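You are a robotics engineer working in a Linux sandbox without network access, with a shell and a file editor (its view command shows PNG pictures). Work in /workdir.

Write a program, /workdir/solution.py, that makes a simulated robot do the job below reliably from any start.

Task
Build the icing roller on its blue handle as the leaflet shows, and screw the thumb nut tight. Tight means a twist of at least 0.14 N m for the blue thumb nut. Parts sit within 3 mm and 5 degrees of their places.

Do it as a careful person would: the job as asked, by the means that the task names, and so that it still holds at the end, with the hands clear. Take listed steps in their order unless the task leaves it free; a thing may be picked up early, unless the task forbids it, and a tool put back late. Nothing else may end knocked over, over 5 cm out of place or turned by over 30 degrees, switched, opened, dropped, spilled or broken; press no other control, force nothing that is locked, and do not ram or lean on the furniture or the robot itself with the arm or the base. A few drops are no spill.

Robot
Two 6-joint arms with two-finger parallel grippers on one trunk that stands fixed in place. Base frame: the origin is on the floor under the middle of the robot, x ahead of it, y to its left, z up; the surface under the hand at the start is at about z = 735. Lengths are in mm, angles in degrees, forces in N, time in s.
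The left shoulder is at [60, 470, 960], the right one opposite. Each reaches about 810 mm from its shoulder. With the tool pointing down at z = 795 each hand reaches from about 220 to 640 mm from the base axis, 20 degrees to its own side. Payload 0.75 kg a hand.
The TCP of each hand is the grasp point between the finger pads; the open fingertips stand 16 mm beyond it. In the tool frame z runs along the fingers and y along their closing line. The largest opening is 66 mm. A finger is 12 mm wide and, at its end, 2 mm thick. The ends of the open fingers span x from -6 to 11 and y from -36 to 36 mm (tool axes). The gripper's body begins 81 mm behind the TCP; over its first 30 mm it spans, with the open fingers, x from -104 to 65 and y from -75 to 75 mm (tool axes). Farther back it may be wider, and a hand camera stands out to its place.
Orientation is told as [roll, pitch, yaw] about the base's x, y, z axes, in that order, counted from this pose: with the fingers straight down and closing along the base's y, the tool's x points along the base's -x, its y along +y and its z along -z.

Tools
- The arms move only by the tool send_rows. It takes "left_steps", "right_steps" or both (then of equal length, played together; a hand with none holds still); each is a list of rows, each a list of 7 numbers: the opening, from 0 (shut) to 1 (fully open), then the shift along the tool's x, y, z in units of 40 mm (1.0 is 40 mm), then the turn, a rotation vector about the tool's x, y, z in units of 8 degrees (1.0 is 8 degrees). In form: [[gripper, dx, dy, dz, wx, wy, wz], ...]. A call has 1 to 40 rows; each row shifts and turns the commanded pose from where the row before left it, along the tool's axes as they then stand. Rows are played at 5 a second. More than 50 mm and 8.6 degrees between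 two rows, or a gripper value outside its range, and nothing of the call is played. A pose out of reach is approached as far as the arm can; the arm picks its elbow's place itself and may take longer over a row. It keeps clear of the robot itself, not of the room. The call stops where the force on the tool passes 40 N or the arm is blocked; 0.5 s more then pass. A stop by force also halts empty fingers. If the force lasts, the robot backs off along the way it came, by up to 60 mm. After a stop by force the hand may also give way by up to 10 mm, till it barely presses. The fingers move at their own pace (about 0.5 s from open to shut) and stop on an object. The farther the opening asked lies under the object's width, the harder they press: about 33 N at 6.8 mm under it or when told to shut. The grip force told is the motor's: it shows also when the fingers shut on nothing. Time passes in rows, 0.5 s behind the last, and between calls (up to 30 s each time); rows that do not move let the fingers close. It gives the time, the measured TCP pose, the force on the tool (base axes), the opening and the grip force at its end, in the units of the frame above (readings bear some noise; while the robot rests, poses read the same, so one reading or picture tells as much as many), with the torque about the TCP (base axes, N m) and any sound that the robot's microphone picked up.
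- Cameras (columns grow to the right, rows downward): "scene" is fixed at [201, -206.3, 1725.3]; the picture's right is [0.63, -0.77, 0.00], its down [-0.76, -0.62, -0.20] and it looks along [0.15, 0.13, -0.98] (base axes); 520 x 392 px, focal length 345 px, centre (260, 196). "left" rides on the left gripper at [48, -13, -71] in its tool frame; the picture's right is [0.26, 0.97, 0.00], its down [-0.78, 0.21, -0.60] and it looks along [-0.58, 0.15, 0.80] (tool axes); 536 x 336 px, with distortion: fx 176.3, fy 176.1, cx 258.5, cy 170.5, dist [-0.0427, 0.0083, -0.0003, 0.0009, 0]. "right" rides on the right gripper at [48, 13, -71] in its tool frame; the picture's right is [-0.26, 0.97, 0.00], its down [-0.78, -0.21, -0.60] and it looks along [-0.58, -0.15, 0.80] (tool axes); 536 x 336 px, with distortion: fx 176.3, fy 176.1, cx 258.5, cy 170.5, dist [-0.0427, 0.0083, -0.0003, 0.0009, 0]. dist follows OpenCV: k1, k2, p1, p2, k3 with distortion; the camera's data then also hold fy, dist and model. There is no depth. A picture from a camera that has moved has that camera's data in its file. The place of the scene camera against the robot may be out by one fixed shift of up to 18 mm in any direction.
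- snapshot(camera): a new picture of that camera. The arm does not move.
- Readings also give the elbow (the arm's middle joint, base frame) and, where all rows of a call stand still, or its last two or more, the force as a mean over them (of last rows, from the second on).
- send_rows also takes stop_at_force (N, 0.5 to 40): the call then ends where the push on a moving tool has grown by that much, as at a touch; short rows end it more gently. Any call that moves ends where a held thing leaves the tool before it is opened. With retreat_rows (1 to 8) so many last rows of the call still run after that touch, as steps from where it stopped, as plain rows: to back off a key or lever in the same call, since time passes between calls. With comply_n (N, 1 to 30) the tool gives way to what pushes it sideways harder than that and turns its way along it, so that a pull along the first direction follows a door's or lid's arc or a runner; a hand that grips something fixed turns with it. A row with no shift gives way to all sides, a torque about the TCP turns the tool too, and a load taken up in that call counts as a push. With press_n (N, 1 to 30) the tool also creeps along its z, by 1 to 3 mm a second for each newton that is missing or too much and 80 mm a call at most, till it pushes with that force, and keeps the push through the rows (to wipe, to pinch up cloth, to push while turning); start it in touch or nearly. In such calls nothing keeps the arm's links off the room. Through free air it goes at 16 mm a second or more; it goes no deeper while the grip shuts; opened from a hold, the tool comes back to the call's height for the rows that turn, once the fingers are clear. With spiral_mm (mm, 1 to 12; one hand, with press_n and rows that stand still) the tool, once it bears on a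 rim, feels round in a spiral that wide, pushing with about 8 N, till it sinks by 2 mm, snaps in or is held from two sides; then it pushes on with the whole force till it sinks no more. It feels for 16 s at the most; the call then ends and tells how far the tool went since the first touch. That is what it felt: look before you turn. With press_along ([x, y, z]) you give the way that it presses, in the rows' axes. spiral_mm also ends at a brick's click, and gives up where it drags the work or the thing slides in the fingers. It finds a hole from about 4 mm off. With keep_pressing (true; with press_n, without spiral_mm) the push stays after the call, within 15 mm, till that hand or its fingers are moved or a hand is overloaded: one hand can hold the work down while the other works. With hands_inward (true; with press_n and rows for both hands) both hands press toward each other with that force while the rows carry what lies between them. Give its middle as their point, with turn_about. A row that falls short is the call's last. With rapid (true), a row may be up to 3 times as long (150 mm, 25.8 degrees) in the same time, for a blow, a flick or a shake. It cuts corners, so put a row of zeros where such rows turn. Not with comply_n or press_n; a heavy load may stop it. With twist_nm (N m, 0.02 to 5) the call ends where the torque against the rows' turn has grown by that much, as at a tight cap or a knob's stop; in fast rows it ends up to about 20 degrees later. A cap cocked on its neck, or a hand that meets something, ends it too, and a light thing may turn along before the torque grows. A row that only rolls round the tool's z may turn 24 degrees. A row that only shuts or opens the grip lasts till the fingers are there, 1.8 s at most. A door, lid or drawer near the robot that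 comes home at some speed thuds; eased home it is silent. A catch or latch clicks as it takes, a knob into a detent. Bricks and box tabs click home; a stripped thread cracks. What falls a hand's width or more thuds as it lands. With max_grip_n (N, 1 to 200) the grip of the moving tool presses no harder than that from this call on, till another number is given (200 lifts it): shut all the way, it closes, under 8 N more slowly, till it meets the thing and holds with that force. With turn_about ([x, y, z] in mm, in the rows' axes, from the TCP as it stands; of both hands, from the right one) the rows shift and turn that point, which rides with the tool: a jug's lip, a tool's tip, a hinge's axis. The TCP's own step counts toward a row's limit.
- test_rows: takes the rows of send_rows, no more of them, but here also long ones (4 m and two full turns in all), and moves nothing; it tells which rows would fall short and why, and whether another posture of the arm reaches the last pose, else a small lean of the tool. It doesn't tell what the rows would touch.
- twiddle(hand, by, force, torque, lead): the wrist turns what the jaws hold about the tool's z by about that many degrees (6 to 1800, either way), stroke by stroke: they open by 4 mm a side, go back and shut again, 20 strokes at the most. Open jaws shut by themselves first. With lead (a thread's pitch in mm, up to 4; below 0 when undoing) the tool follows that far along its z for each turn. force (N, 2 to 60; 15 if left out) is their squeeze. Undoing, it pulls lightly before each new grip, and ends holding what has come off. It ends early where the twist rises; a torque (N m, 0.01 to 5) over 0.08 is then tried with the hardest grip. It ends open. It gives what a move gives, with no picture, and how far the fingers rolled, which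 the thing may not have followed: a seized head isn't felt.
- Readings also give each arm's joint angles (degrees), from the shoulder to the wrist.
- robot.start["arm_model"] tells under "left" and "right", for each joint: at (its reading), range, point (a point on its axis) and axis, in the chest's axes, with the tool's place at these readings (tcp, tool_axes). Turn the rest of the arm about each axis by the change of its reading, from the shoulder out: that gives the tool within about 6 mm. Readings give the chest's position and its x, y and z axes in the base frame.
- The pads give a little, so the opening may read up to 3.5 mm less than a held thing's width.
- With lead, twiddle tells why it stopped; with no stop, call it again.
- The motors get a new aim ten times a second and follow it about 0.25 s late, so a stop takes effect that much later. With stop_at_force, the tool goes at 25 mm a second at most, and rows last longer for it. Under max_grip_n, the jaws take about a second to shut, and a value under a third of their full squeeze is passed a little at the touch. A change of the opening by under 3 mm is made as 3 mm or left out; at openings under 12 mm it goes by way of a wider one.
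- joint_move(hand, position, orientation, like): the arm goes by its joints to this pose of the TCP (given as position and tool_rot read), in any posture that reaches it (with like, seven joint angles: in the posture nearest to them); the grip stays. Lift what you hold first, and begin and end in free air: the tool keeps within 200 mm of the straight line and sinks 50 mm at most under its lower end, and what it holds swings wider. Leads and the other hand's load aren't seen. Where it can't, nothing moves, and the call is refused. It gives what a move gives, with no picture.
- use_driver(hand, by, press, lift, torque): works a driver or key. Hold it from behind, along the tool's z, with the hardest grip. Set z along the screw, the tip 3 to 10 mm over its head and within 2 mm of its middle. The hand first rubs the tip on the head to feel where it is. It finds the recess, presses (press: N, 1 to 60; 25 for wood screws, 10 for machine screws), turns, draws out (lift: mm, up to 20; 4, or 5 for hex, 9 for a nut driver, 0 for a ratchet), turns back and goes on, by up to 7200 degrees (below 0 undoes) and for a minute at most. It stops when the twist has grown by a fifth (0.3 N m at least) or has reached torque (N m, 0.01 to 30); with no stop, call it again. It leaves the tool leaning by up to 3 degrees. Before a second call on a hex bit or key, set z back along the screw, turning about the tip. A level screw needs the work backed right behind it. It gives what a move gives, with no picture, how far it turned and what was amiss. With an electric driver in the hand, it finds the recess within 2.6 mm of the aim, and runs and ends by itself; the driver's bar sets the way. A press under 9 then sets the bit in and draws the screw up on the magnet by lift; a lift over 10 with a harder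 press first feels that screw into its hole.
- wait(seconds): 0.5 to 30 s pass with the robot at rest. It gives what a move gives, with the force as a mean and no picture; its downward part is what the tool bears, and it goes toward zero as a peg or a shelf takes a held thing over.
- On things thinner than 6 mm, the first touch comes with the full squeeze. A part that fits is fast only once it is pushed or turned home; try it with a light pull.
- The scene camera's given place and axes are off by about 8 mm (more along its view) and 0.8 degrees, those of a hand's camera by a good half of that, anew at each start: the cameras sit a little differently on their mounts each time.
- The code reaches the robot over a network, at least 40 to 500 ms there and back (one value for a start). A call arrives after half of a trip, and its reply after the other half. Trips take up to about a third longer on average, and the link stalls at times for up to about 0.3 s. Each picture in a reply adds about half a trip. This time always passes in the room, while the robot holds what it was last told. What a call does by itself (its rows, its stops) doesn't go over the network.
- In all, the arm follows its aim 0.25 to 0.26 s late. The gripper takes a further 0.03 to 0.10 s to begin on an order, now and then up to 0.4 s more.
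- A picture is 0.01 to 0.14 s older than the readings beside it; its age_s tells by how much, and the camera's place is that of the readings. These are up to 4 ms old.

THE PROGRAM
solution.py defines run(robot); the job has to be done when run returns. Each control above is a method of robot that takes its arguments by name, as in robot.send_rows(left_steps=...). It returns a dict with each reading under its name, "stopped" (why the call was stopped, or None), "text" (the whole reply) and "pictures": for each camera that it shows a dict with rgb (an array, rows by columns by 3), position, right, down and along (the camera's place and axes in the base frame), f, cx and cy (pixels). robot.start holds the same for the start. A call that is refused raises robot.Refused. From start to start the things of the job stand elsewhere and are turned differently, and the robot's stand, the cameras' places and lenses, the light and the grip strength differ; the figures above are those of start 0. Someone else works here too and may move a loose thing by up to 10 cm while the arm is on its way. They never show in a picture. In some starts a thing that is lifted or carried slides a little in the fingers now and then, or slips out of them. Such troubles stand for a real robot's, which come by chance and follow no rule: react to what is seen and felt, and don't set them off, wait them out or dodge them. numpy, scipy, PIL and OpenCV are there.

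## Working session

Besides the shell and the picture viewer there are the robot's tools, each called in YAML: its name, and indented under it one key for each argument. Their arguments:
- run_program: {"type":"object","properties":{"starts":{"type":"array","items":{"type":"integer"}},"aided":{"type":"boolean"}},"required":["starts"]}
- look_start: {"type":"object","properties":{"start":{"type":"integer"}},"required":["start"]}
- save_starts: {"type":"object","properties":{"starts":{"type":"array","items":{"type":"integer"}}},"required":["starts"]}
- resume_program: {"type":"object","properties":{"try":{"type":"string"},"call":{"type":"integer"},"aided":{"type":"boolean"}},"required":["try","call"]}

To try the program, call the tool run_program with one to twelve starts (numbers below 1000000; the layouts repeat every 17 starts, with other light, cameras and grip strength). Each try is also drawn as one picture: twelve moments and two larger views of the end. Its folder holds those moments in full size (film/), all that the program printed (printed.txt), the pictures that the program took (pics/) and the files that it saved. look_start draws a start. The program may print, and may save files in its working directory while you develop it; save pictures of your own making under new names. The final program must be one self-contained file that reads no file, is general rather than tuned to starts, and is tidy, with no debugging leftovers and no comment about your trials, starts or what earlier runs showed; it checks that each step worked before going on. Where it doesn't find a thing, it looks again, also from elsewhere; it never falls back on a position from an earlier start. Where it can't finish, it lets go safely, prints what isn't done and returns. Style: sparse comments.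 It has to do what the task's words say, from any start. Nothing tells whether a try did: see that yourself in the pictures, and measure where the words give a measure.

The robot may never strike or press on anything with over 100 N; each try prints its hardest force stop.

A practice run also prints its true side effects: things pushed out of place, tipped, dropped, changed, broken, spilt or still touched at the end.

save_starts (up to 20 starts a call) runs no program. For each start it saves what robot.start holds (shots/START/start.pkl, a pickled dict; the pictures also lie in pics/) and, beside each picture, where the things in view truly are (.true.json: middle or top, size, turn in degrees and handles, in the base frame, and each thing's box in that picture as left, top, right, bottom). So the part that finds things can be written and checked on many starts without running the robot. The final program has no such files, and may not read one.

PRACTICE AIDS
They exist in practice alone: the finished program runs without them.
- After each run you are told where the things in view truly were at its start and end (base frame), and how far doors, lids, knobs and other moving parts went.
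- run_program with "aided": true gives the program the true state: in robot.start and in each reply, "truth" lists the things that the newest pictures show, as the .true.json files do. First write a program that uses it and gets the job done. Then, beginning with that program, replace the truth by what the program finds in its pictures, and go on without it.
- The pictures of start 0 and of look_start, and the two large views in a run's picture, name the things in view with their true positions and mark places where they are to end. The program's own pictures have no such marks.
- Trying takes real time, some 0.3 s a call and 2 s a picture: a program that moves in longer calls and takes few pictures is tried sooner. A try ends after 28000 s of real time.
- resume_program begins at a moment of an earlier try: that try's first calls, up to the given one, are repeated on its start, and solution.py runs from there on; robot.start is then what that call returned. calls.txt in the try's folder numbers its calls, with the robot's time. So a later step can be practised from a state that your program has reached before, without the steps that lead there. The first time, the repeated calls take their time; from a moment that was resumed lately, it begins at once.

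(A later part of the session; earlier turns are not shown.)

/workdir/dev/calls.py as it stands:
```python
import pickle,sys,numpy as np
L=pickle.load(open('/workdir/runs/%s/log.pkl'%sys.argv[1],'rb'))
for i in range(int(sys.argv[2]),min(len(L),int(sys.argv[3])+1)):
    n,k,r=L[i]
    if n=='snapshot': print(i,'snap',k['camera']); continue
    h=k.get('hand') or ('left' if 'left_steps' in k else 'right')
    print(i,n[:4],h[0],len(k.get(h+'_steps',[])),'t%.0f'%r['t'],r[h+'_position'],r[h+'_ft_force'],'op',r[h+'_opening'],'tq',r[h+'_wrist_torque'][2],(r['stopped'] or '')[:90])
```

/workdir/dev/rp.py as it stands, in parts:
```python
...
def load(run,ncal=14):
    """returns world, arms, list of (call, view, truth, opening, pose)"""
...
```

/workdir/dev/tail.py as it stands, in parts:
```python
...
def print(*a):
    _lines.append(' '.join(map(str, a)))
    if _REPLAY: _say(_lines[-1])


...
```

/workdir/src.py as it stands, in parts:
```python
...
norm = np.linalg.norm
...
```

```bash
cd /workdir; python - <<'E'
import cv2,numpy as np,glob,json
best=[]
for f in glob.glob('runs/023_start*/pics/*_right.png')+glob.glob('runs/023_start*/pics/*_left.png'):
    im=cv2.imread(f).astype(float)
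    g=im.mean(2); sat=im.max(2)-im.min(2)
    m=((g>150)&(sat<35)).astype(np.uint8)
    e=cv2.Canny(g.astype(np.uint8),80,160)>0
    best.append(((cv2.dilate(m,np.ones((5,5)))>0)[e].sum(),f))
best.sort(reverse=True); print(best[:3])
a=cv2.resize(cv2.imread(best[0][1]),None,fx=2.4,fy=2.4,interpolation=cv2.INTER_CUBIC)
b=cv2.imread(sorted(glob.glob('runs/023_start769408/film/*'))[-1]); print(b.shape)
cv2.imwrite('view/a.png',a); cv2.imwrite('view/b.png',cv2.resize(b,None,fx=1.6,fy=1.6,interpolation=cv2.INTER_CUBIC))
E
```

```text
[(np.int64(6420), 'runs/023_start826593/pics/016_right.png'), (np.int64(6070), 'runs/023_start826593/pics/035_right.png'), (np.int64(6054), 'runs/023_start694144/pics/043_right.png')]
(400, 640, 3)
```

View /workdir/view/a.png

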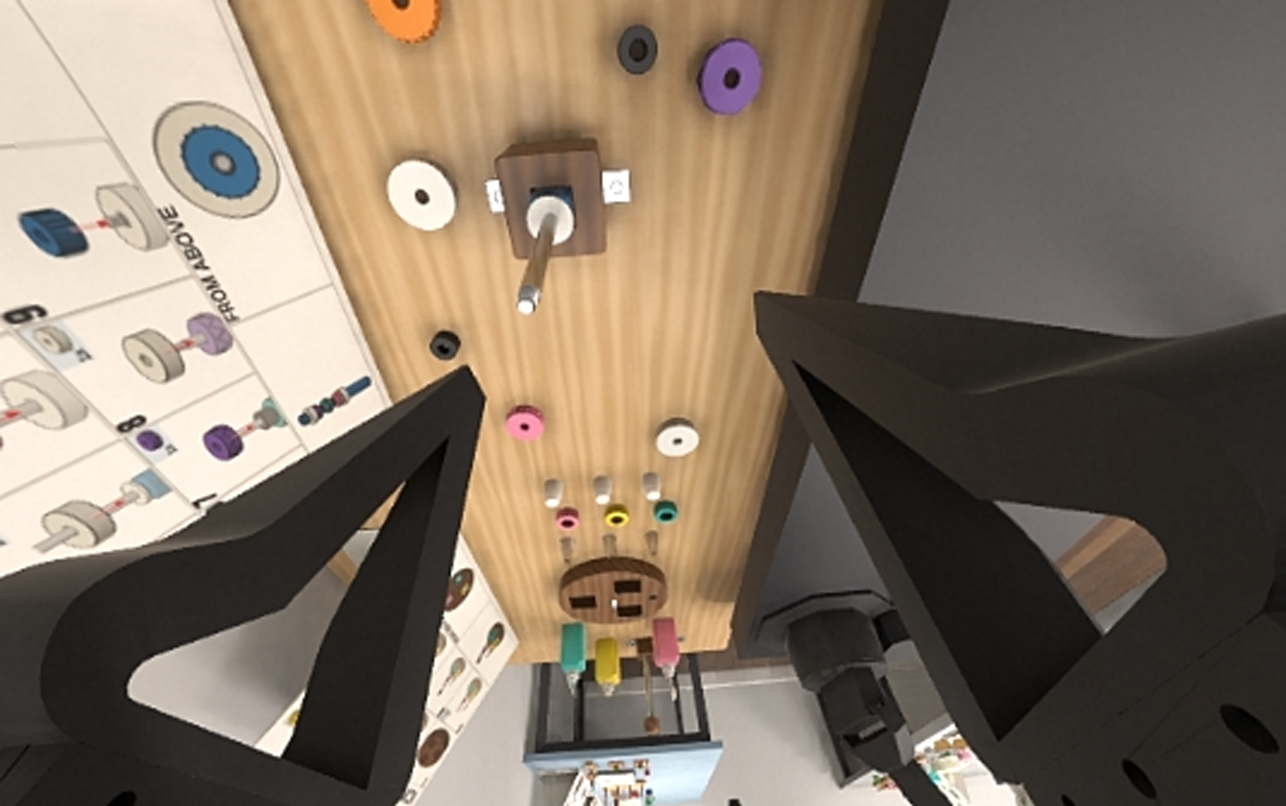

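View /workdir/view/b.png

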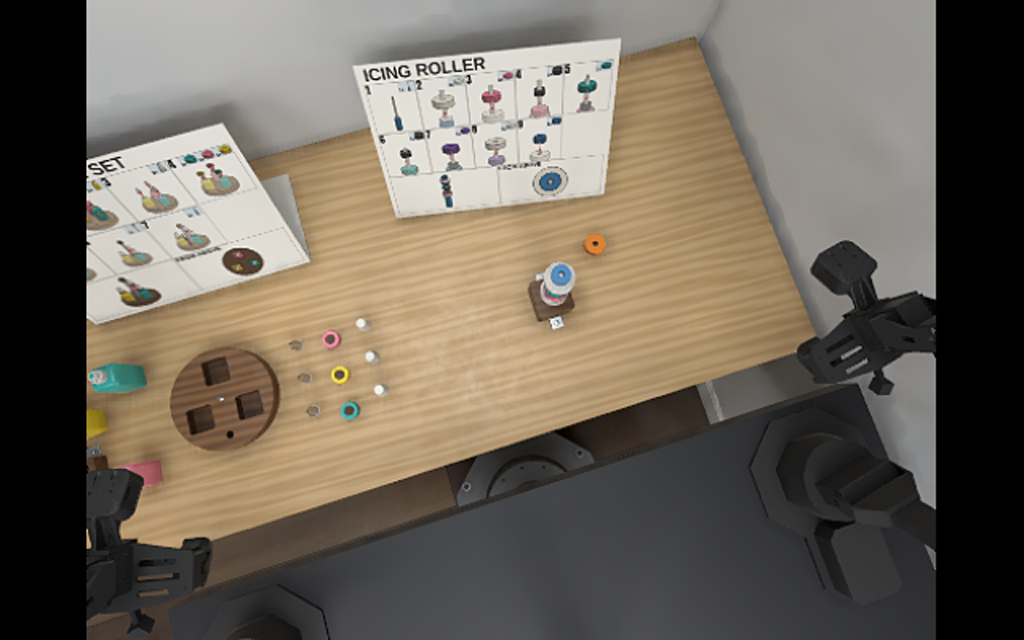

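run_program:
  starts: [937709,824490,726605,590691,32480,936422]

```text
start 937709: the program ran to its end; ended at 647 s after 301 calls; force stops 0; side effects: none; picture: runs/024_start937709/film.png
truly, at the start (base frame, mm): white guide ring middle [351.0, -277.0, 743.0], turned -167.0 degrees; pink pearl ring middle [502.0, 29.0, 743.0], turned -127.0 degrees; black spacer middle [272.0, 90.0, 743.0], turned -119.0 degrees; teal zigzag ring middle [291.0, -391.0, 743.0], turned 30.0 degrees; black spacer middle [293.0, -57.0, 743.0], turned 2.0 degrees; purple wave ring middle [275.0, -253.0, 743.0], turned -3.0 degrees; white guide ring middle [485.0, -76.0, 743.0], turned 145.0 degrees; blue thumb nut middle [390.0, -348.0, 743.0], turned -131.0 degrees; roller handle middle [390.0, -150.0, 842.0], turned -90.0 degrees; nozzle cover middle [320.0, 207.0, 751.0], turned -90.0 degrees; nozzle cover middle [385.0, 207.0, 751.0], turned -90.0 degrees; nozzle cover middle [450.0, 207.0, 751.0], turned -90.0 degrees; yellow screw ring middle [370.0, 273.0, 743.0], turned -90.0 degrees; teal screw ring middle [300.0, 273.0, 743.0], turned -90.0 degrees; pink screw ring middle [440.0, 273.0, 743.0], turned -90.0 degrees; piping nozzle middle [320.0, 340.0, 752.0], turned -90.0 degrees
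truly, at the end (base frame, mm): white guide ring middle [390.0, -150.0, 923.0], turned -144.0 degrees; pink pearl ring middle [390.0, -150.0, 844.0], turned -133.0 degrees; black spacer middle [390.0, -150.0, 860.0], turned -154.0 degrees; teal zigzag ring middle [390.0, -150.0, 876.0], turned 45.0 degrees; black spacer middle [390.0, -150.0, 892.0], turned -26.0 degrees; white guide ring middle [390.0, -150.0, 828.0], turned 89.0 degrees; blue thumb nut middle [390.0, -150.0, 942.0], turned -20.0 degrees; piping nozzle middle [320.0, 340.0, 752.0], turned -90.0 degrees; teal screw ring middle [300.0, 273.0, 743.0], turned -90.0 degrees; yellow screw ring middle [370.0, 273.0, 743.0], turned -90.0 degrees; nozzle cover middle [320.0, 207.0, 751.0], turned -90.0 degrees; nozzle cover middle [385.0, 207.0, 751.0], turned -90.0 degrees; roller handle middle [390.0, -150.0, 842.0], turned -92.0 degrees; orange ribbed ring middle [470.0, -270.0, 743.0], turned -90.0 degrees; nozzle cover middle [450.0, 207.0, 751.0], turned -90.0 degrees
The roller is built; the thumb nut bore 0.29 N m.

start 824490: the program ran to its end; ended at 681 s after 341 calls; force stops 0; side effects: none; picture: runs/024_start824490/film.png
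truly, at the start (base frame, mm): white guide ring middle [432.0, -62.0, 743.0], turned -69.0 degrees; pink pearl ring middle [495.0, 114.0, 743.0], turned -147.0 degrees; black spacer middle [346.0, 23.0, 743.0], turned 129.0 degrees; teal zigzag ring middle [563.0, -157.0, 743.0], turned 131.0 degrees; black spacer middle [314.0, 84.0, 743.0], turned 177.0 degrees; purple wave ring middle [548.0, 34.0, 743.0], turned -63.0 degrees; white guide ring middle [273.0, -155.0, 743.0], turned 5.0 degrees; blue thumb nut middle [362.0, -222.0, 743.0], turned -148.0 degrees; roller handle middle [440.0, -150.0, 842.0], turned -90.0 degrees; nozzle cover middle [370.0, 207.0, 751.0], turned -90.0 degrees; orange ribbed ring middle [520.0, -270.0, 743.0], turned -90.0 degrees; nozzle cover middle [435.0, 207.0, 751.0], turned -90.0 degrees; teal screw ring middle [350.0, 273.0, 743.0], turned -90.0 degrees; yellow screw ring middle [420.0, 273.0, 743.0], turned -90.0 degrees; nozzle cover middle [500.0, 207.0, 751.0], turned -90.0 degrees; piping nozzle middle [370.0, 340.0, 752.0], turned -90.0 degrees
truly, at the end (base frame, mm): white guide ring middle [440.0, -150.0, 828.0], turned -115.0 degrees; pink pearl ring middle [440.0, -150.0, 844.0], turned 158.0 degrees; black spacer middle [440.0, -150.0, 892.0], turned 103.0 degrees; teal zigzag ring middle [440.0, -150.0, 876.0], turned 139.0 degrees; black spacer middle [440.0, -150.0, 860.0], turned 142.0 degrees; purple wave ring middle [440.0, -150.0, 907.0], turned -110.0 degrees; white guide ring middle [440.0, -150.0, 923.0], turned -14.0 degrees; blue thumb nut middle [440.0, -150.0, 942.0], turned -140.0 degrees; piping nozzle middle [370.0, 340.0, 752.0], turned -90.0 degrees; bottle caddy middle [440.0, 485.0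, 756.0], turned -90.0 degrees; teal screw ring middle [350.0, 273.0, 743.0], turned -90.0 degrees; piping nozzle middle [435.0, 340.0, 752.0], turned -90.0 degrees; yellow screw ring middle [420.0, 273.0, 743.0], turned -90.0 degrees; nozzle cover middle [370.0, 207.0, 751.0], turned -90.0 degrees; piping nozzle middle [500.0, 340.0, 752.0], turned -90.0 degrees; nozzle cover middle [435.0, 207.0, 751.0], turned -90.0 degrees
The roller is built; the thumb nut bore 0.31 N m.

start 726605: the program ran to its end; ended at 601 s after 309 calls; force stops 0; side effects: none; picture: runs/024_start726605/film.png
truly, at the start (base frame, mm): white guide ring middle [271.0, 107.0, 743.0], turned -21.0 degrees; pink pearl ring middle [211.0, 227.0, 743.0], turned -37.0 degrees; black spacer middle [547.0, 50.0, 743.0], turned -149.0 degrees; teal zigzag ring middle [484.0, -37.0, 743.0], turned 42.0 degrees; black spacer middle [296.0, 408.0, 743.0], turned 148.0 degrees; purple wave ring middle [465.0, 82.0, 743.0], turned -146.0 degrees; white guide ring middle [297.0, 278.0, 743.0], turned -81.0 degrees; blue thumb nut middle [432.0, 324.0, 743.0], turned -137.0 degrees; nozzle cover middle [207.0, 500.0, 751.0], turned -45.0 degrees; roller handle middle [417.0, 205.0, 842.0], turned -45.0 degrees; roller leaflet middle [663.0, 303.0, 868.0], turned -45.0 degrees
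truly, at the end (base frame, mm): white guide ring middle [417.0, 205.0, 828.0], turned -3.0 degrees; pink pearl ring middle [417.0, 205.0, 844.0], turned 99.0 degrees; teal zigzag ring middle [417.0, 205.0, 876.0], turned 47.0 degrees; white guide ring middle [417.0, 205.0, 923.0], turned -106.0 degrees; blue thumb nut middle [417.0, 205.0, 942.0], turned 10.0 degrees; nozzle cover middle [207.0, 500.0, 751.0], turned -45.0 degrees; roller handle middle [417.0, 205.0, 842.0], turned -48.0 degrees
The roller is built; the thumb nut bore 0.41 N m.

start 590691: the program ran to its end; ended at 629 s after 285 calls; force stops 0; side effects: none; picture: runs/024_start590691/film.png
truly, at the start (base frame, mm): white guide ring middle [388.0, -338.0, 743.0], turned -169.0 degrees; pink pearl ring middle [234.0, -228.0, 743.0], turned 41.0 degrees; black spacer middle [418.0, -265.0, 743.0], turned -59.0 degrees; teal zigzag ring middle [245.0, -340.0, 743.0], turned 128.0 degrees; black spacer middle [354.0, -45.0, 743.0], turned 58.0 degrees; purple wave ring middle [331.0, 44.0, 743.0], turned 154.0 degrees; white guide ring middle [230.0, 27.0, 743.0], turned -114.0 degrees; blue thumb nut middle [325.0, -275.0, 743.0], turned -15.0 degrees; roller handle middle [390.0, -200.0, 842.0], turned -90.0 degrees; nozzle cover middle [320.0, 157.0, 751.0], turned -90.0 degrees; nozzle cover middle [385.0, 157.0, 751.0], turned -90.0 degrees; nozzle cover middle [450.0, 157.0, 751.0], turned -90.0 degrees; teal screw ring middle [300.0, 223.0, 743.0], turned -90.0 degrees; orange ribbed ring middle [470.0, -320.0, 743.0], turned -90.0 degrees; yellow screw ring middle [370.0, 223.0, 743.0], turned -90.0 degrees; piping nozzle middle [320.0, 290.0, 752.0],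 turned -90.0 degrees
truly, at the end (base frame, mm): white guide ring middle [390.0, -200.0, 923.0], turned -154.0 degrees; pink pearl ring middle [390.0, -200.0, 844.0], turned -93.0 degrees; teal zigzag ring middle [390.0, -200.0, 876.0], turned -167.0 degrees; black spacer middle [390.0, -200.0, 892.0], turned 42.0 degrees; purple wave ring middle [390.0, -200.0, 907.0], turned 128.0 degrees; white guide ring middle [390.0, -200.0, 828.0], turned 112.0 degrees; blue thumb nut middle [390.0, -200.0, 942.0], turned -37.0 degrees; bottle caddy middle [390.0, 435.0, 756.0], turned -90.0 degrees; piping nozzle middle [320.0, 290.0, 752.0], turned -90.0 degrees; piping nozzle middle [385.0, 290.0, 752.0], turned -90.0 degrees; roller handle middle [390.0, -200.0, 842.0], turned -93.0 degrees; teal screw ring middle [300.0, 223.0, 743.0], turned -90.0 degrees; piping nozzle middle [450.0, 290.0, 752.0], turned -90.0 degrees; orange ribbed ring middle [470.0, -320.0, 743.0], turned -90.0 degrees; yellow screw ring middle [370.0, 223.0, 743.0], turned -90.0 degrees; teal icing bottle middle [480.0, 600.0, 786.0], turned -87.0 degrees
The roller is built; the thumb nut bore 0.31 N m.

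start 32480: the program ran to its end; ended at 638 s after 304 calls; force stops 0; side effects: none; picture: runs/024_start32480/film.png
truly, at the start (base frame, mm): white guide ring middle [445.0, -447.0, 743.0], turned -21.0 degrees; pink pearl ring middle [547.0, -72.0, 743.0], turned 10.0 degrees; black spacer middle [338.0, -22.0, 743.0], turned 76.0 degrees; teal zigzag ring middle [614.0, -374.0, 743.0], turned 152.0 degrees; black spacer middle [407.0, -106.0, 743.0], turned -96.0 degrees; purple wave ring middle [363.0, -366.0, 743.0], turned -5.0 degrees; white guide ring middle [369.0, 88.0, 743.0], turned 52.0 degrees; blue thumb nut middle [530.0, -210.0, 743.0], turned -139.0 degrees; roller handle middle [490.0, -150.0, 842.0], turned -90.0 degrees; nozzle cover middle [420.0, 207.0, 751.0], turned -90.0 degrees; teal screw ring middle [400.0, 273.0, 743.0], turned -90.0 degrees; nozzle cover middle [550.0, 207.0, 751.0], turned -90.0 degrees; orange ribbed ring middle [570.0, -270.0, 743.0], turned -90.0 degrees; yellow screw ring middle [470.0, 273.0, 743.0], turned -90.0 degrees; pink screw ring middle [540.0, 273.0, 743.0], turned -90.0 degrees; piping nozzle middle [420.0, 340.0, 752.0], turned -90.0 degrees
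truly, at the end (base frame, mm): white guide ring middle [490.0, -150.0, 828.0], turned 5.0 degrees; pink pearl ring middle [490.0, -150.0, 844.0], turned 6.0 degrees; black spacer middle [490.0, -150.0, 892.0], turned 52.0 degrees; teal zigzag ring middle [490.0, -150.0, 876.0], turned 177.0 degrees; black spacer middle [490.0, -150.0, 860.0], turned 120.0 degrees; purple wave ring middle [490.0, -150.0, 907.0], turned 10.0 degrees; white guide ring middle [490.0, -150.0, 923.0], turned 23.0 degrees; blue thumb nut middle [490.0, -150.0, 942.0], turned 123.0 degrees; piping nozzle middle [420.0, 340.0, 752.0], turned -90.0 degrees; teal screw ring middle [400.0, 273.0, 743.0], turned -90.0 degrees; piping nozzle middle [485.0, 340.0, 752.0], turned -90.0 degrees; bottle caddy middle [490.0, 485.0, 756.0], turned -90.0 degrees; yellow screw ring middle [470.0, 273.0, 743.0], turned -90.0 degrees; nozzle cover middle [420.0, 207.0, 751.0], turned -90.0 degrees; piping nozzle middle [550.0, 340.0, 752.0], turned -90.0 degrees; nozzle cover middle [485.0, 207.0, 751.0], turned -90.0 degrees
The roller is built; the thumb nut bore 0.32 N m.

start 936422: the program ran to its end; ended at 638 s after 345 calls; force stops 0; side effects: none; picture: runs/024_start936422/film.png
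truly, at the start (base frame, mm): white guide ring middle [497.0, -277.0, 743.0], turned -144.0 degrees; pink pearl ring middle [627.0, -186.0, 743.0], turned 68.0 degrees; black spacer middle [373.0, -163.0, 743.0], turned -127.0 degrees; teal zigzag ring middle [470.0, -380.0, 743.0], turned -122.0 degrees; black spacer middle [520.0, -29.0, 743.0], turned -18.0 degrees; purple wave ring middle [338.0, -102.0, 743.0], turned -16.0 degrees; white guide ring middle [427.0, 47.0, 743.0], turned -121.0 degrees; blue thumb nut middle [457.0, -66.0, 743.0], turned 26.0 degrees; nozzle cover middle [420.0, 207.0, 751.0], turned -90.0 degrees; roller handle middle [490.0, -150.0, 842.0], turned -90.0 degrees; nozzle cover middle [485.0, 207.0, 751.0], turned -90.0 degrees; teal screw ring middle [400.0, 273.0, 743.0], turned -90.0 degrees; nozzle cover middle [550.0, 207.0, 751.0], turned -90.0 degrees; yellow screw ring middle [470.0, 273.0, 743.0], turned -90.0 degrees; orange ribbed ring middle [570.0, -270.0, 743.0], turned -90.0 degrees; piping nozzle middle [420.0, 340.0, 752.0], turned -90.0 degrees
truly, at the end (base frame, mm): white guide ring middle [490.0, -150.0, 923.0], turned -130.0 degrees; pink pearl ring middle [490.0, -150.0, 844.0], turned 67.0 degrees; black spacer middle [490.0, -150.0, 892.0], turned -62.0 degrees; teal zigzag ring middle [490.0, -150.0, 876.0], turned -98.0 degrees; black spacer middle [490.0, -150.0, 860.0], turned -26.0 degrees; purple wave ring middle [490.0, -150.0, 907.0], turned -37.0 degrees; white guide ring middle [490.0, -150.0, 828.0], turned -136.0 degrees; blue thumb nut middle [490.0, -150.0, 942.0], turned 116.0 degrees; piping nozzle middle [420.0, 340.0, 752.0], turned -90.0 degrees; teal screw ring middle [400.0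, 273.0, 743.0], turned -90.0 degrees; bottle caddy middle [490.0, 485.0, 756.0], turned -90.0 degrees; piping nozzle middle [485.0, 340.0, 752.0], turned -90.0 degrees; yellow screw ring middle [470.0, 273.0, 743.0], turned -90.0 degrees; nozzle cover middle [420.0, 207.0, 751.0], turned -90.0 degrees; piping nozzle middle [550.0, 340.0, 752.0], turned -90.0 degrees; nozzle cover middle [485.0, 207.0, 751.0], turned -90.0 degrees
The roller is built; the thumb nut bore 0.32 N m.
```

```bash
cd /workdir; python - <<'E'
import pickle,glob,numpy as np
for d in sorted(glob.glob('runs/01[6-9]_start*')+glob.glob('runs/02[01]_start*')):
    try: L=pickle.load(open(d+'/log.pkl','rb'))
    except Exception: continue
    H=[t for n,k,r in L for t in (r.get('truth') or []) if 'handle' in t['name']]
    if d.endswith('016_start13'): print(H[-1])
    key=[k for k in H[0] if 'turn' in k or 'yaw' in k][0]
    a=np.array([h[key] for h in H],float); c=np.array([h['centre'] for h in H])
    print(d[5:],'turn max',np.abs(a-a[0]).max(0),'end',a[-1]-a[0],'shift max %.1f end %.1f'%(np.linalg.norm(c-c[0],axis=1).max(),np.linalg.norm(c[-1]-c[0])),end=' | ')
E
```

```text
{'name': 'roller handle', 'centre': [490.0, -150.0, 842.0], 'size': [30.0, 30.0, 204.0], 'yaw': -90.0, 'tilt': 0, 'foot_top_z': [740.0, 944.0]}
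016_start13 turn max 0.0 end 0.0 shift max 1.0 end 0.0 | 016_start14 turn max 3.0 end -3.0 shift max 2.0 end 0.0 | 016_start15 turn max 3.0 end -3.0 shift max 1.0 end 0.0 | 016_start16 turn max 3.0 end -2.0 shift max 1.4 end 0.0 | 016_start22 turn max 3.0 end -3.0 shift max 3.0 end 0.0 | 016_start25 turn max 3.0 end -2.0 shift max 1.0 end 0.0 | 017_start13 turn max 3.0 end -3.0 shift max 3.2 end 0.0 | 017_start17 turn max 3.0 end -2.0 shift max 1.4 end 0.0 | 017_start18 turn max 3.0 end -2.0 shift max 1.0 end 0.0 | 017_start19 turn max 3.0 end -3.0 shift max 2.0 end 0.0 | 017_start20 turn max 3.0 end -2.0 shift max 1.0 end 0.0 | 017_start21 turn max 3.0 end -2.0 shift max 1.4 end 0.0 | 018_start26 turn max 3.0 end -2.0 shift max 2.4 end 0.0 | 018_start27 turn max 3.0 end 0.0 shift max 3.0 end 0.0 | 018_start28 turn max 3.0 end -3.0 shift max 4.1 end 0.0 | 018_start29 turn max 3.0 end -3.0 shift max 25.1 end 0.0 | 018_start30 turn max 0.0 end 0.0 shift max 1.0 end 0.0 | 018_start38 turn max 0.0 end 0.0 shift max 2.0 end 0.0 | 019_start57 turn max 3.0 end -3.0 shift max 1.4 end 0.0 | 019_start58 turn max 3.0 end -3.0 shift max 1.4 end 0.0 | 019_start59 turn max 3.0 end -2.0 shift max 1.4 end 0.0 | 019_start60 turn max 3.0 end -3.0 shift max 2.0 end 0.0 | 019_start61 turn max 3.0 end -2.0 shift max 1.4 end 0.0 | 019_start62 turn max 2.0 end -2.0 shift max 2.2 end 0.0 | 020_start63 turn max 3.0 end -2.0 shift max 1.4 end 0.0 | 020_start64 turn max 3.0 end -3.0 shift max 3.0 end 0.0 | 020_start65 turn max 3.0 end 0.0 shift max 1.4 end 0.0 | 020_start66 turn max 3.0 end -3.0 shift max 1.4 end 0.0 | 020_start67 turn max 3.0 end -3.0 shift max 1.0 end 0.0 | 020_start68 turn max 3.0 end -3.0 shift max 1.4 end 0.0 | 021_start63 turn max 2.0 end -2.0 shift max 2.4 end 0.0 | 
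```

run_program:
  starts: [518937,864684,277641,723212,57952,174913]

```text
start 518937: the program ran to its end; ended at 597 s after 307 calls; force stops 0; side effects: none; picture: runs/025_start518937/film.png
truly, at the start (base frame, mm): white guide ring middle [336.0, -402.0, 743.0], turned -141.0 degrees; pink pearl ring middle [229.0, -18.0, 743.0], turned 8.0 degrees; black spacer middle [423.0, -75.0, 743.0], turned 139.0 degrees; teal zigzag ring middle [458.0, -374.0, 743.0], turned -79.0 degrees; black spacer middle [314.0, -143.0, 743.0], turned 26.0 degrees; purple wave ring middle [382.0, -240.0, 743.0], turned 45.0 degrees; white guide ring middle [461.0, 22.0, 743.0], turned 145.0 degrees; blue thumb nut middle [302.0, -17.0, 743.0], turned -29.0 degrees; roller handle middle [390.0, -150.0, 842.0], turned -90.0 degrees; nozzle cover middle [385.0, 207.0, 751.0], turned -90.0 degrees; nozzle cover middle [320.0, 207.0, 751.0], turned -90.0 degrees; nozzle cover middle [450.0, 207.0, 751.0], turned -90.0 degrees; yellow screw ring middle [370.0, 273.0, 743.0], turned -90.0 degrees; orange ribbed ring middle [470.0, -270.0, 743.0], turned -90.0 degrees; teal screw ring middle [300.0, 273.0, 743.0], turned -90.0 degrees; pink screw ring middle [440.0, 273.0, 743.0], turned -90.0 degrees
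truly, at the end (base frame, mm): white guide ring middle [390.0, -150.0, 923.0], turned -115.0 degrees; pink pearl ring middle [390.0, -150.0, 844.0], turned -126.0 degrees; black spacer middle [390.0, -150.0, 892.0], turned 127.0 degrees; teal zigzag ring middle [390.0, -150.0, 876.0], turned -53.0 degrees; purple wave ring middle [390.0, -150.0, 907.0], turned -158.0 degrees; white guide ring middle [390.0, -150.0, 828.0], turned 132.0 degrees; blue thumb nut middle [390.0, -150.0, 942.0], turned 40.0 degrees; piping nozzle middle [320.0, 340.0, 752.0], turned -90.0 degrees; bottle caddy middle [390.0, 485.0, 756.0], turned -90.0 degrees; piping nozzle middle [385.0, 340.0, 752.0], turned -90.0 degrees; teal screw ring middle [300.0, 273.0, 743.0], turned -90.0 degrees; yellow screw ring middle [370.0, 273.0, 743.0], turned -90.0 degrees; piping nozzle middle [450.0, 340.0, 752.0], turned -90.0 degrees; nozzle cover middle [320.0, 207.0, 751.0], turned -90.0 degrees; pink screw ring middle [440.0, 273.0, 743.0], turned -90.0 degrees; nozzle cover middle [385.0, 207.0, 751.0], turned -90.0 degrees
The roller is built; the thumb nut bore 0.38 N m.

start 864684: the program ran to its end; ended at 598 s after 314 calls; force stops 0; side effects: none; picture: runs/025_start864684/film.png
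truly, at the start (base frame, mm): white guide ring middle [359.0, -20.0, 743.0], turned -89.0 degrees; pink pearl ring middle [623.0, -104.0, 743.0], turned 32.0 degrees; black spacer middle [378.0, -327.0, 743.0], turned -122.0 degrees; teal zigzag ring middle [461.0, -27.0, 743.0], turned 147.0 degrees; black spacer middle [471.0, 158.0, 743.0], turned -3.0 degrees; purple wave ring middle [411.0, -197.0, 743.0], turned -20.0 degrees; white guide ring middle [341.0, 85.0, 743.0], turned 140.0 degrees; blue thumb nut middle [332.0, -100.0, 743.0], turned -119.0 degrees; nozzle cover middle [420.0, 207.0, 751.0], turned -90.0 degrees; nozzle cover middle [485.0, 207.0, 751.0], turned -90.0 degrees; roller handle middle [490.0, -150.0, 842.0], turned -90.0 degrees; teal screw ring middle [400.0, 273.0, 743.0], turned -90.0 degrees; yellow screw ring middle [470.0, 273.0, 743.0], turned -90.0 degrees; nozzle cover middle [550.0, 207.0, 751.0], turned -90.0 degrees; piping nozzle middle [420.0, 340.0, 752.0], turned -90.0 degrees; pink screw ring middle [540.0, 273.0, 743.0], turned -90.0 degrees
truly, at the end (base frame, mm): white guide ring middle [490.0, -150.0, 923.0], turned -116.0 degrees; pink pearl ring middle [490.0, -150.0, 844.0], turned -1.0 degrees; teal zigzag ring middle [490.0, -150.0, 876.0], turned 130.0 degrees; black spacer middle [490.0, -150.0, 892.0], turned -50.0 degrees; purple wave ring middle [490.0, -150.0, 907.0], turned -130.0 degrees; white guide ring middle [490.0, -150.0, 828.0], turned 109.0 degrees; blue thumb nut middle [490.0, -150.0, 942.0], turned -42.0 degrees; piping nozzle middle [420.0, 340.0, 752.0], turned -90.0 degrees; teal screw ring middle [400.0, 273.0, 743.0], turned -90.0 degrees; bottle caddy middle [490.0, 485.0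, 756.0], turned -90.0 degrees; piping nozzle middle [485.0, 340.0, 752.0], turned -90.0 degrees; yellow screw ring middle [470.0, 273.0, 743.0], turned -90.0 degrees; nozzle cover middle [420.0, 207.0, 751.0], turned -90.0 degrees; piping nozzle middle [550.0, 340.0, 752.0], turned -90.0 degrees; nozzle cover middle [485.0, 207.0, 751.0], turned -90.0 degrees; roller handle middle [490.0, -150.0, 842.0], turned -92.0 degrees
The roller is built; the thumb nut bore 0.33 N m.

start 277641: the program ran to its end; ended at 585 s after 311 calls; force stops 0; side effects: none; picture: runs/025_start277641/film.png
truly, at the start (base frame, mm): white guide ring middle [308.0, -435.0, 743.0], turned 24.0 degrees; pink pearl ring middle [374.0, -243.0, 743.0], turned -139.0 degrees; black spacer middle [453.0, -76.0, 743.0], turned -134.0 degrees; teal zigzag ring middle [342.0, -47.0, 743.0], turned -18.0 degrees; black spacer middle [296.0, 113.0, 743.0], turned -138.0 degrees; purple wave ring middle [231.0, -156.0, 743.0], turned 52.0 degrees; white guide ring middle [259.0, 38.0, 743.0], turned -26.0 degrees; blue thumb nut middle [259.0, -305.0, 743.0], turned 6.0 degrees; roller handle middle [390.0, -150.0, 842.0], turned -90.0 degrees; nozzle cover middle [385.0, 207.0, 751.0], turned -90.0 degrees; nozzle cover middle [320.0, 207.0, 751.0], turned -90.0 degrees; nozzle cover middle [450.0, 207.0, 751.0], turned -90.0 degrees; yellow screw ring middle [370.0, 273.0, 743.0], turned -90.0 degrees; teal screw ring middle [300.0, 273.0, 743.0], turned -90.0 degrees; pink screw ring middle [440.0, 273.0, 743.0], turned -90.0 degrees; piping nozzle middle [385.0, 340.0, 752.0], turned -90.0 degrees
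truly, at the end (base frame, mm): white guide ring middle [390.0, -149.0, 923.0], turned 60.0 degrees; pink pearl ring middle [390.0, -149.0, 844.0], turned 27.0 degrees; black spacer middle [390.0, -149.0, 892.0], turned -109.0 degrees; teal zigzag ring middle [390.0, -149.0, 876.0], turned -43.0 degrees; black spacer middle [390.0, -149.0, 860.0], turned -163.0 degrees; purple wave ring middle [390.0, -149.0, 907.0], turned -73.0 degrees; white guide ring middle [390.0, -150.0, 828.0], turned 50.0 degrees; blue thumb nut middle [390.0, -150.0, 942.0], turned -145.0 degrees; piping nozzle middle [320.0, 340.0, 752.0], turned -90.0 degrees; bottle caddy middle [390.0, 485.0, 756.0], turned -90.0 degrees; piping nozzle middle [385.0, 340.0, 752.0], turned -90.0 degrees; teal screw ring middle [300.0, 273.0, 743.0], turned -90.0 degrees; piping nozzle middle [450.0, 340.0, 752.0], turned -90.0 degrees; yellow screw ring middle [370.0, 273.0, 743.0], turned -90.0 degrees; nozzle cover middle [320.0, 207.0, 751.0], turned -90.0 degrees; pink screw ring middle [440.0, 273.0, 743.0], turned -90.0 degrees
The roller is built; the thumb nut bore 0.34 N m.

start 723212: the program ran to its end; ended at 595 s after 313 calls; force stops 0; side effects: none; picture: runs/025_start723212/film.png
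truly, at the start (base frame, mm): white guide ring middle [389.0, -467.0, 743.0], turned 81.0 degrees; pink pearl ring middle [564.0, -269.0, 743.0], turned 168.0 degrees; black spacer middle [334.0, -23.0, 743.0], turned 176.0 degrees; teal zigzag ring middle [546.0, -194.0, 743.0], turned -72.0 degrees; black spacer middle [360.0, 56.0, 743.0], turned -131.0 degrees; purple wave ring middle [282.0, -119.0, 743.0], turned -164.0 degrees; white guide ring middle [528.0, 128.0, 743.0], turned -165.0 degrees; blue thumb nut middle [298.0, -186.0, 743.0], turned -134.0 degrees; nozzle cover middle [320.0, 207.0, 751.0], turned -90.0 degrees; nozzle cover middle [385.0, 207.0, 751.0], turned -90.0 degrees; roller handle middle [390.0, -150.0, 842.0], turned -90.0 degrees; nozzle cover middle [450.0, 207.0, 751.0], turned -90.0 degrees; yellow screw ring middle [370.0, 273.0, 743.0], turned -90.0 degrees; teal screw ring middle [300.0, 273.0, 743.0], turned -90.0 degrees; pink screw ring middle [440.0, 273.0, 743.0], turned -90.0 degrees; piping nozzle middle [320.0, 340.0, 752.0], turned -90.0 degrees
truly, at the end (base frame, mm): white guide ring middle [390.0, -150.0, 828.0], turned 116.0 degrees; pink pearl ring middle [390.0, -150.0, 844.0], turned 153.0 degrees; black spacer middle [390.0, -150.0, 892.0], turned 150.0 degrees; teal zigzag ring middle [390.0, -150.0, 876.0], turned -67.0 degrees; black spacer middle [390.0, -150.0, 860.0], turned -155.0 degrees; purple wave ring middle [390.0, -150.0, 907.0], turned 109.0 degrees; white guide ring middle [390.0, -150.0, 923.0], turned 139.0 degrees; blue thumb nut middle [390.0, -150.0, 942.0], turned -110.0 degrees; piping nozzle middle [320.0, 340.0, 752.0], turned -90.0 degrees; bottle caddy middle [390.0, 485.0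, 756.0], turned -90.0 degrees; piping nozzle middle [385.0, 340.0, 752.0], turned -90.0 degrees; teal screw ring middle [300.0, 273.0, 743.0], turned -90.0 degrees; yellow screw ring middle [370.0, 273.0, 743.0], turned -90.0 degrees; piping nozzle middle [450.0, 340.0, 752.0], turned -90.0 degrees; nozzle cover middle [320.0, 207.0, 751.0], turned -90.0 degrees; pink screw ring middle [440.0, 273.0, 743.0], turned -90.0 degrees
The roller is built; the thumb nut bore 0.31 N m.

start 57952: the program ran to its end; ended at 620 s after 332 calls; force stops 0; side effects: none; picture: runs/025_start57952/film.png
truly, at the start (base frame, mm): white guide ring middle [360.0, -251.0, 743.0], turned 106.0 degrees; pink pearl ring middle [552.0, 66.0, 743.0], turned 163.0 degrees; black spacer middle [474.0, -371.0, 743.0], turned -13.0 degrees; teal zigzag ring middle [541.0, -355.0, 743.0], turned 11.0 degrees; black spacer middle [441.0, -2.0, 743.0], turned 94.0 degrees; purple wave ring middle [375.0, 61.0, 743.0], turned -7.0 degrees; white guide ring middle [360.0, -91.0, 743.0], turned 145.0 degrees; blue thumb nut middle [460.0, -267.0, 743.0], turned -163.0 degrees; roller handle middle [440.0, -150.0, 842.0], turned -90.0 degrees; nozzle cover middle [370.0, 207.0, 751.0], turned -90.0 degrees; teal screw ring middle [350.0, 273.0, 743.0], turned -90.0 degrees; nozzle cover middle [500.0, 207.0, 751.0], turned -90.0 degrees; yellow screw ring middle [420.0, 273.0, 743.0], turned -90.0 degrees; orange ribbed ring middle [520.0, -270.0, 743.0], turned -90.0 degrees; piping nozzle middle [370.0, 340.0, 752.0], turned -90.0 degrees
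truly, at the end (base frame, mm): white guide ring middle [440.0, -150.0, 923.0], turned 139.0 degrees; pink pearl ring middle [440.0, -150.0, 844.0], turned 128.0 degrees; black spacer middle [440.0, -150.0, 892.0], turned -5.0 degrees; teal zigzag ring middle [440.0, -150.0, 876.0], turned 57.0 degrees; black spacer middle [440.0, -150.0, 860.0], turned 68.0 degrees; purple wave ring middle [440.0, -150.0, 907.0], turned -32.0 degrees; white guide ring middle [440.0, -150.0, 828.0], turned 62.0 degrees; blue thumb nut middle [440.0, -150.0, 942.0], turned 40.0 degrees; nozzle cover middle [370.0, 207.0, 751.0], turned -90.0 degrees; roller handle middle [440.0, -150.0, 842.0], turned -93.0 degrees; orange ribbed ring middle [520.0, -270.0, 743.0], turned -90.0 degrees
The roller is built; the thumb nut bore 0.29 N m.

start 174913: the program ran to its end; ended at 672 s after 326 calls; force stops 0; side effects: none; picture: runs/025_start174913/film.png
truly, at the start (base frame, mm): white guide ring middle [562.0, -77.0, 743.0], turned -29.0 degrees; pink pearl ring middle [332.0, -242.0, 743.0], turned -49.0 degrees; black spacer middle [340.0, -383.0, 743.0], turned 58.0 degrees; teal zigzag ring middle [439.0, -303.0, 743.0], turned 49.0 degrees; black spacer middle [570.0, 122.0, 743.0], turned -139.0 degrees; purple wave ring middle [376.0, 8.0, 743.0], turned -108.0 degrees; white guide ring middle [468.0, 41.0, 743.0], turned 110.0 degrees; blue thumb nut middle [347.0, -127.0, 743.0], turned -16.0 degrees; nozzle cover middle [370.0, 207.0, 751.0], turned -90.0 degrees; nozzle cover middle [435.0, 207.0, 751.0], turned -90.0 degrees; teal screw ring middle [350.0, 273.0, 743.0], turned -90.0 degrees; nozzle cover middle [500.0, 207.0, 751.0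], turned -90.0 degrees; yellow screw ring middle [420.0, 273.0, 743.0], turned -90.0 degrees; roller handle middle [440.0, -150.0, 842.0], turned -90.0 degrees; pink screw ring middle [490.0, 273.0, 743.0], turned -90.0 degrees; piping nozzle middle [370.0, 340.0, 752.0], turned -90.0 degrees
truly, at the end (base frame, mm): white guide ring middle [440.0, -150.0, 828.0], turned -64.0 degrees; pink pearl ring middle [440.0, -150.0, 844.0], turned -73.0 degrees; teal zigzag ring middle [440.0, -150.0, 876.0], turned 55.0 degrees; black spacer middle [440.0, -150.0, 892.0], turned 156.0 degrees; purple wave ring middle [440.0, -150.0, 907.0], turned -132.0 degrees; white guide ring middle [440.0, -150.0, 923.0], turned 96.0 degrees; blue thumb nut middle [440.0, -150.0, 942.0], turned -26.0 degrees; piping nozzle middle [370.0, 340.0, 752.0], turned -90.0 degrees; bottle caddy middle [440.0, 485.0, 756.0], turned -90.0 degrees; teal screw ring middle [350.0, 273.0, 743.0], turned -90.0 degrees; piping nozzle middle [435.0, 340.0, 752.0], turned -90.0 degrees; yellow screw ring middle [420.0, 273.0, 743.0], turned -90.0 degrees; nozzle cover middle [370.0, 207.0, 751.0], turned -90.0 degrees; piping nozzle middle [500.0, 340.0, 752.0], turned -90.0 degrees; nozzle cover middle [435.0, 207.0, 751.0], turned -90.0 degrees; pink screw ring middle [490.0, 273.0, 743.0], turned -90.0 degrees
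The roller is built; the thumb nut bore 0.32 N m.
```

```bash
cd /workdir; cat runs/02[345]_*/printed.txt | sort | uniq -c; python - <<'E'
import pickle,numpy as np
L=pickle.load(open('runs/018_start29/log.pkl','rb'))
H0=None
for i,(n,k,r) in enumerate(L):
    for t in r.get('truth') or []:
        if 'handle' in t['name']:
            c=np.array(t['centre']); H0=c if H0 is None else H0
            if np.linalg.norm(c-H0)>2.5: print(i,n,c-H0,t['tilt'],[(x['name'],x['centre'],x['tilt']) for x in r['truth'] if 'spacer' in x['name'] and x['centre'][2]>895])
E
sed -n 1,60p runs/018_start29/trace.txt | awk '$1>150 && $1<235' | cut -c1-150; python dev/calls.py 018_start29 196 226
```

```text
      3 The roller is built; the thumb nut bore 0.29 N m.
      1 The roller is built; the thumb nut bore 0.30 N m.
      4 The roller is built; the thumb nut bore 0.31 N m.
      4 The roller is built; the thumb nut bore 0.32 N m.
      1 The roller is built; the thumb nut bore 0.33 N m.
      1 The roller is built; the thumb nut bore 0.34 N m.
      1 The roller is built; the thumb nut bore 0.38 N m.
      2 The roller is built; the thumb nut bore 0.41 N m.
      1 The roller is built; the thumb nut bore 0.45 N m.
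194 send_rows [ 1.  0. 18.] 1 [('black spacer', [393.0, -150.0, 950.0], 10)]
195 snapshot [ 1.  0. 18.] 1 [('black spacer', [393.0, -150.0, 950.0], 10)]
196 send_rows [ 1.  0. 13.] 1 [('black spacer', [393.0, -149.0, 945.0], 10)]
197 send_rows [ 1.  0. 10.] 1 [('black spacer', [393.0, -150.0, 942.0], 10)]
198 send_rows [1. 0. 5.] 1 [('black spacer', [392.0, -150.0, 937.0], 10)]
199 send_rows [1. 0. 3.] 1 [('black spacer', [393.0, -149.0, 936.0], 9)]
203 send_rows [ 1.  0. 21.] 1 [('black spacer', [392.0, -149.0, 948.0], 6)]
204 snapshot [ 1.  0. 21.] 1 [('black spacer', [392.0, -149.0, 947.0], 6)]
205 send_rows [ 2.  0. 25.] 1 [('black spacer', [394.0, -149.0, 952.0], 6)]
 155 t 286 line_up (0, 0) held [ 0.8  0.2 12.6] lean 0.0 op 42.6 [0.3 0.3 4.8] true off [1. 0. 5.]
 168 t 305 on_stack teal True
 178 t 323 pick black right [435.3 -94. ] True held [ 1.3 -0.  11.7] lean 8.0 op 23.8
 187 t 335 line_up (0, 0) held [4.4 1.3 6.4] lean 20.5 op 23.8 [-0.5 -0.3  3.4] true off [ 2.  0. -2.]
 195 t 347 line_up (0, 0) held [4.4 1.3 6.4] lean 20.5 op 23.8 [ 0.8 -0.   3.5] true off [  2.   0. -20.]
 209 t 364 line_up (2, 0) held [3.4 1.  7.8] lean 20.6 op 23.8 [-0.2 -0.4  5.5] true off [3. 0. 2.]
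 222 t 384 on_stack black True
 228 t 400 pick purple right [ 382.2 -239.5] True held [ 1.6  0.  12.5] lean 3.9 op 42.9
196 send r 4 t348 [395.8, -146.2, 953.8] [13.7, 13.6, 3.2] op 23.8 tq -0.02 
197 send r 3 t350 [395.6, -146.4, 950.9] [13.2, 12.9, 1.9] op 23.8 tq 0.0 
198 send r 3 t351 [395.1, -146.8, 945.9] [-0.6, -0.2, -4.5] op 23.8 tq -0.01 
199 send r 3 t352 [395.8, -145.9, 945.5] [7.2, 6.3, 0.0] op 23.8 tq 0.03 
200 send r 4 t353 [395.3, -147.1, 943.9] [-0.4, 1.2, -1.0] op 23.8 tq -0.04 
201 send r 5 t355 [395.8, -146.3, 939.7] [-10.1, -9.4, -4.2] op 23.8 tq 0.01 
202 send r 6 t357 [395.8, -145.5, 935.3] [4.5, 5.2, 5.4] op 23.8 tq 0.09 
203 send r 8 t359 [395.2, -146.4, 956.4] [17.0, 15.7, 2.1] op 23.8 tq 0.0 
204 snap right
205 send r 3 t361 [396.9, -145.8, 960.6] [12.9, 13.6, 3.3] op 23.8 tq -0.01 
206 send r 3 t362 [396.3, -147.5, 963.0] [2.2, 1.6, 0.0] op 23.8 tq 0.05 
207 send r 3 t363 [397.6, -146.1, 961.7] [12.7, 11.0, 2.6] op 23.8 tq 0.04 
208 send r 3 t364 [396.5, -147.2, 962.4] [-8.2, -7.3, -6.4] op 23.8 tq 0.0 
209 snap right
210 send r 5 t366 [395.9, -147.3, 954.3] [0.6, 0.5, -1.5] op 23.8 tq 0.01 
211 send r 3 t368 [396.3, -146.9, 954.2] [8.3, 7.9, 2.0] op 23.8 tq 0.02 
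212 send r 4 t369 [395.7, -146.9, 949.7] [4.7, 3.9, 0.8] op 23.8 tq -0.02 
213 send r 3 t370 [396.7, -146.0, 947.4] [6.1, 6.8, 2.2] op 23.8 tq 0.01 
214 send r 4 t371 [396.1, -146.4, 940.3] [7.9, 7.9, 1.8] op 23.8 tq 0.01 
215 send r 4 t373 [396.1, -146.2, 937.5] [-0.6, 0.5, -0.8] op 23.8 tq -0.01 
216 send r 5 t374 [395.9, -145.9, 935.0] [-4.1, -2.4, 0.6] op 23.8 tq -0.01 
217 send r 7 t376 [395.6, -145.1, 910.4] [-5.0, -2.6, -0.4] op 23.8 tq -0.06 
218 send r 5 t378 [395.7, -145.5, 901.1] [11.7, 12.5, 8.1] op 23.8 tq 0.09 
219 send r 1 t379 [396.6, -145.8, 899.9] [9.1, 9.2, 3.7] op 49.9 tq 0.0 
220 send r 8 t381 [396.3, -146.4, 983.3] [-13.3, -12.6, -7.4] op 49.9 tq 0.02 
221 send r 13 t384 [381.7, -155.9, 990.5] [1.2, 1.6, -0.8] op 65.8 tq 0.01 
222 snap right
223 send r 30 t393 [379.2, -242.7, 814.9] [0.5, 0.5, -0.9] op 65.8 tq 0.01 
224 snap right
225 send r 8 t396 [379.7, -242.6, 753.9] [-4.3, -2.2, -4.0] op 65.8 tq -0.02 
226 snap right
```

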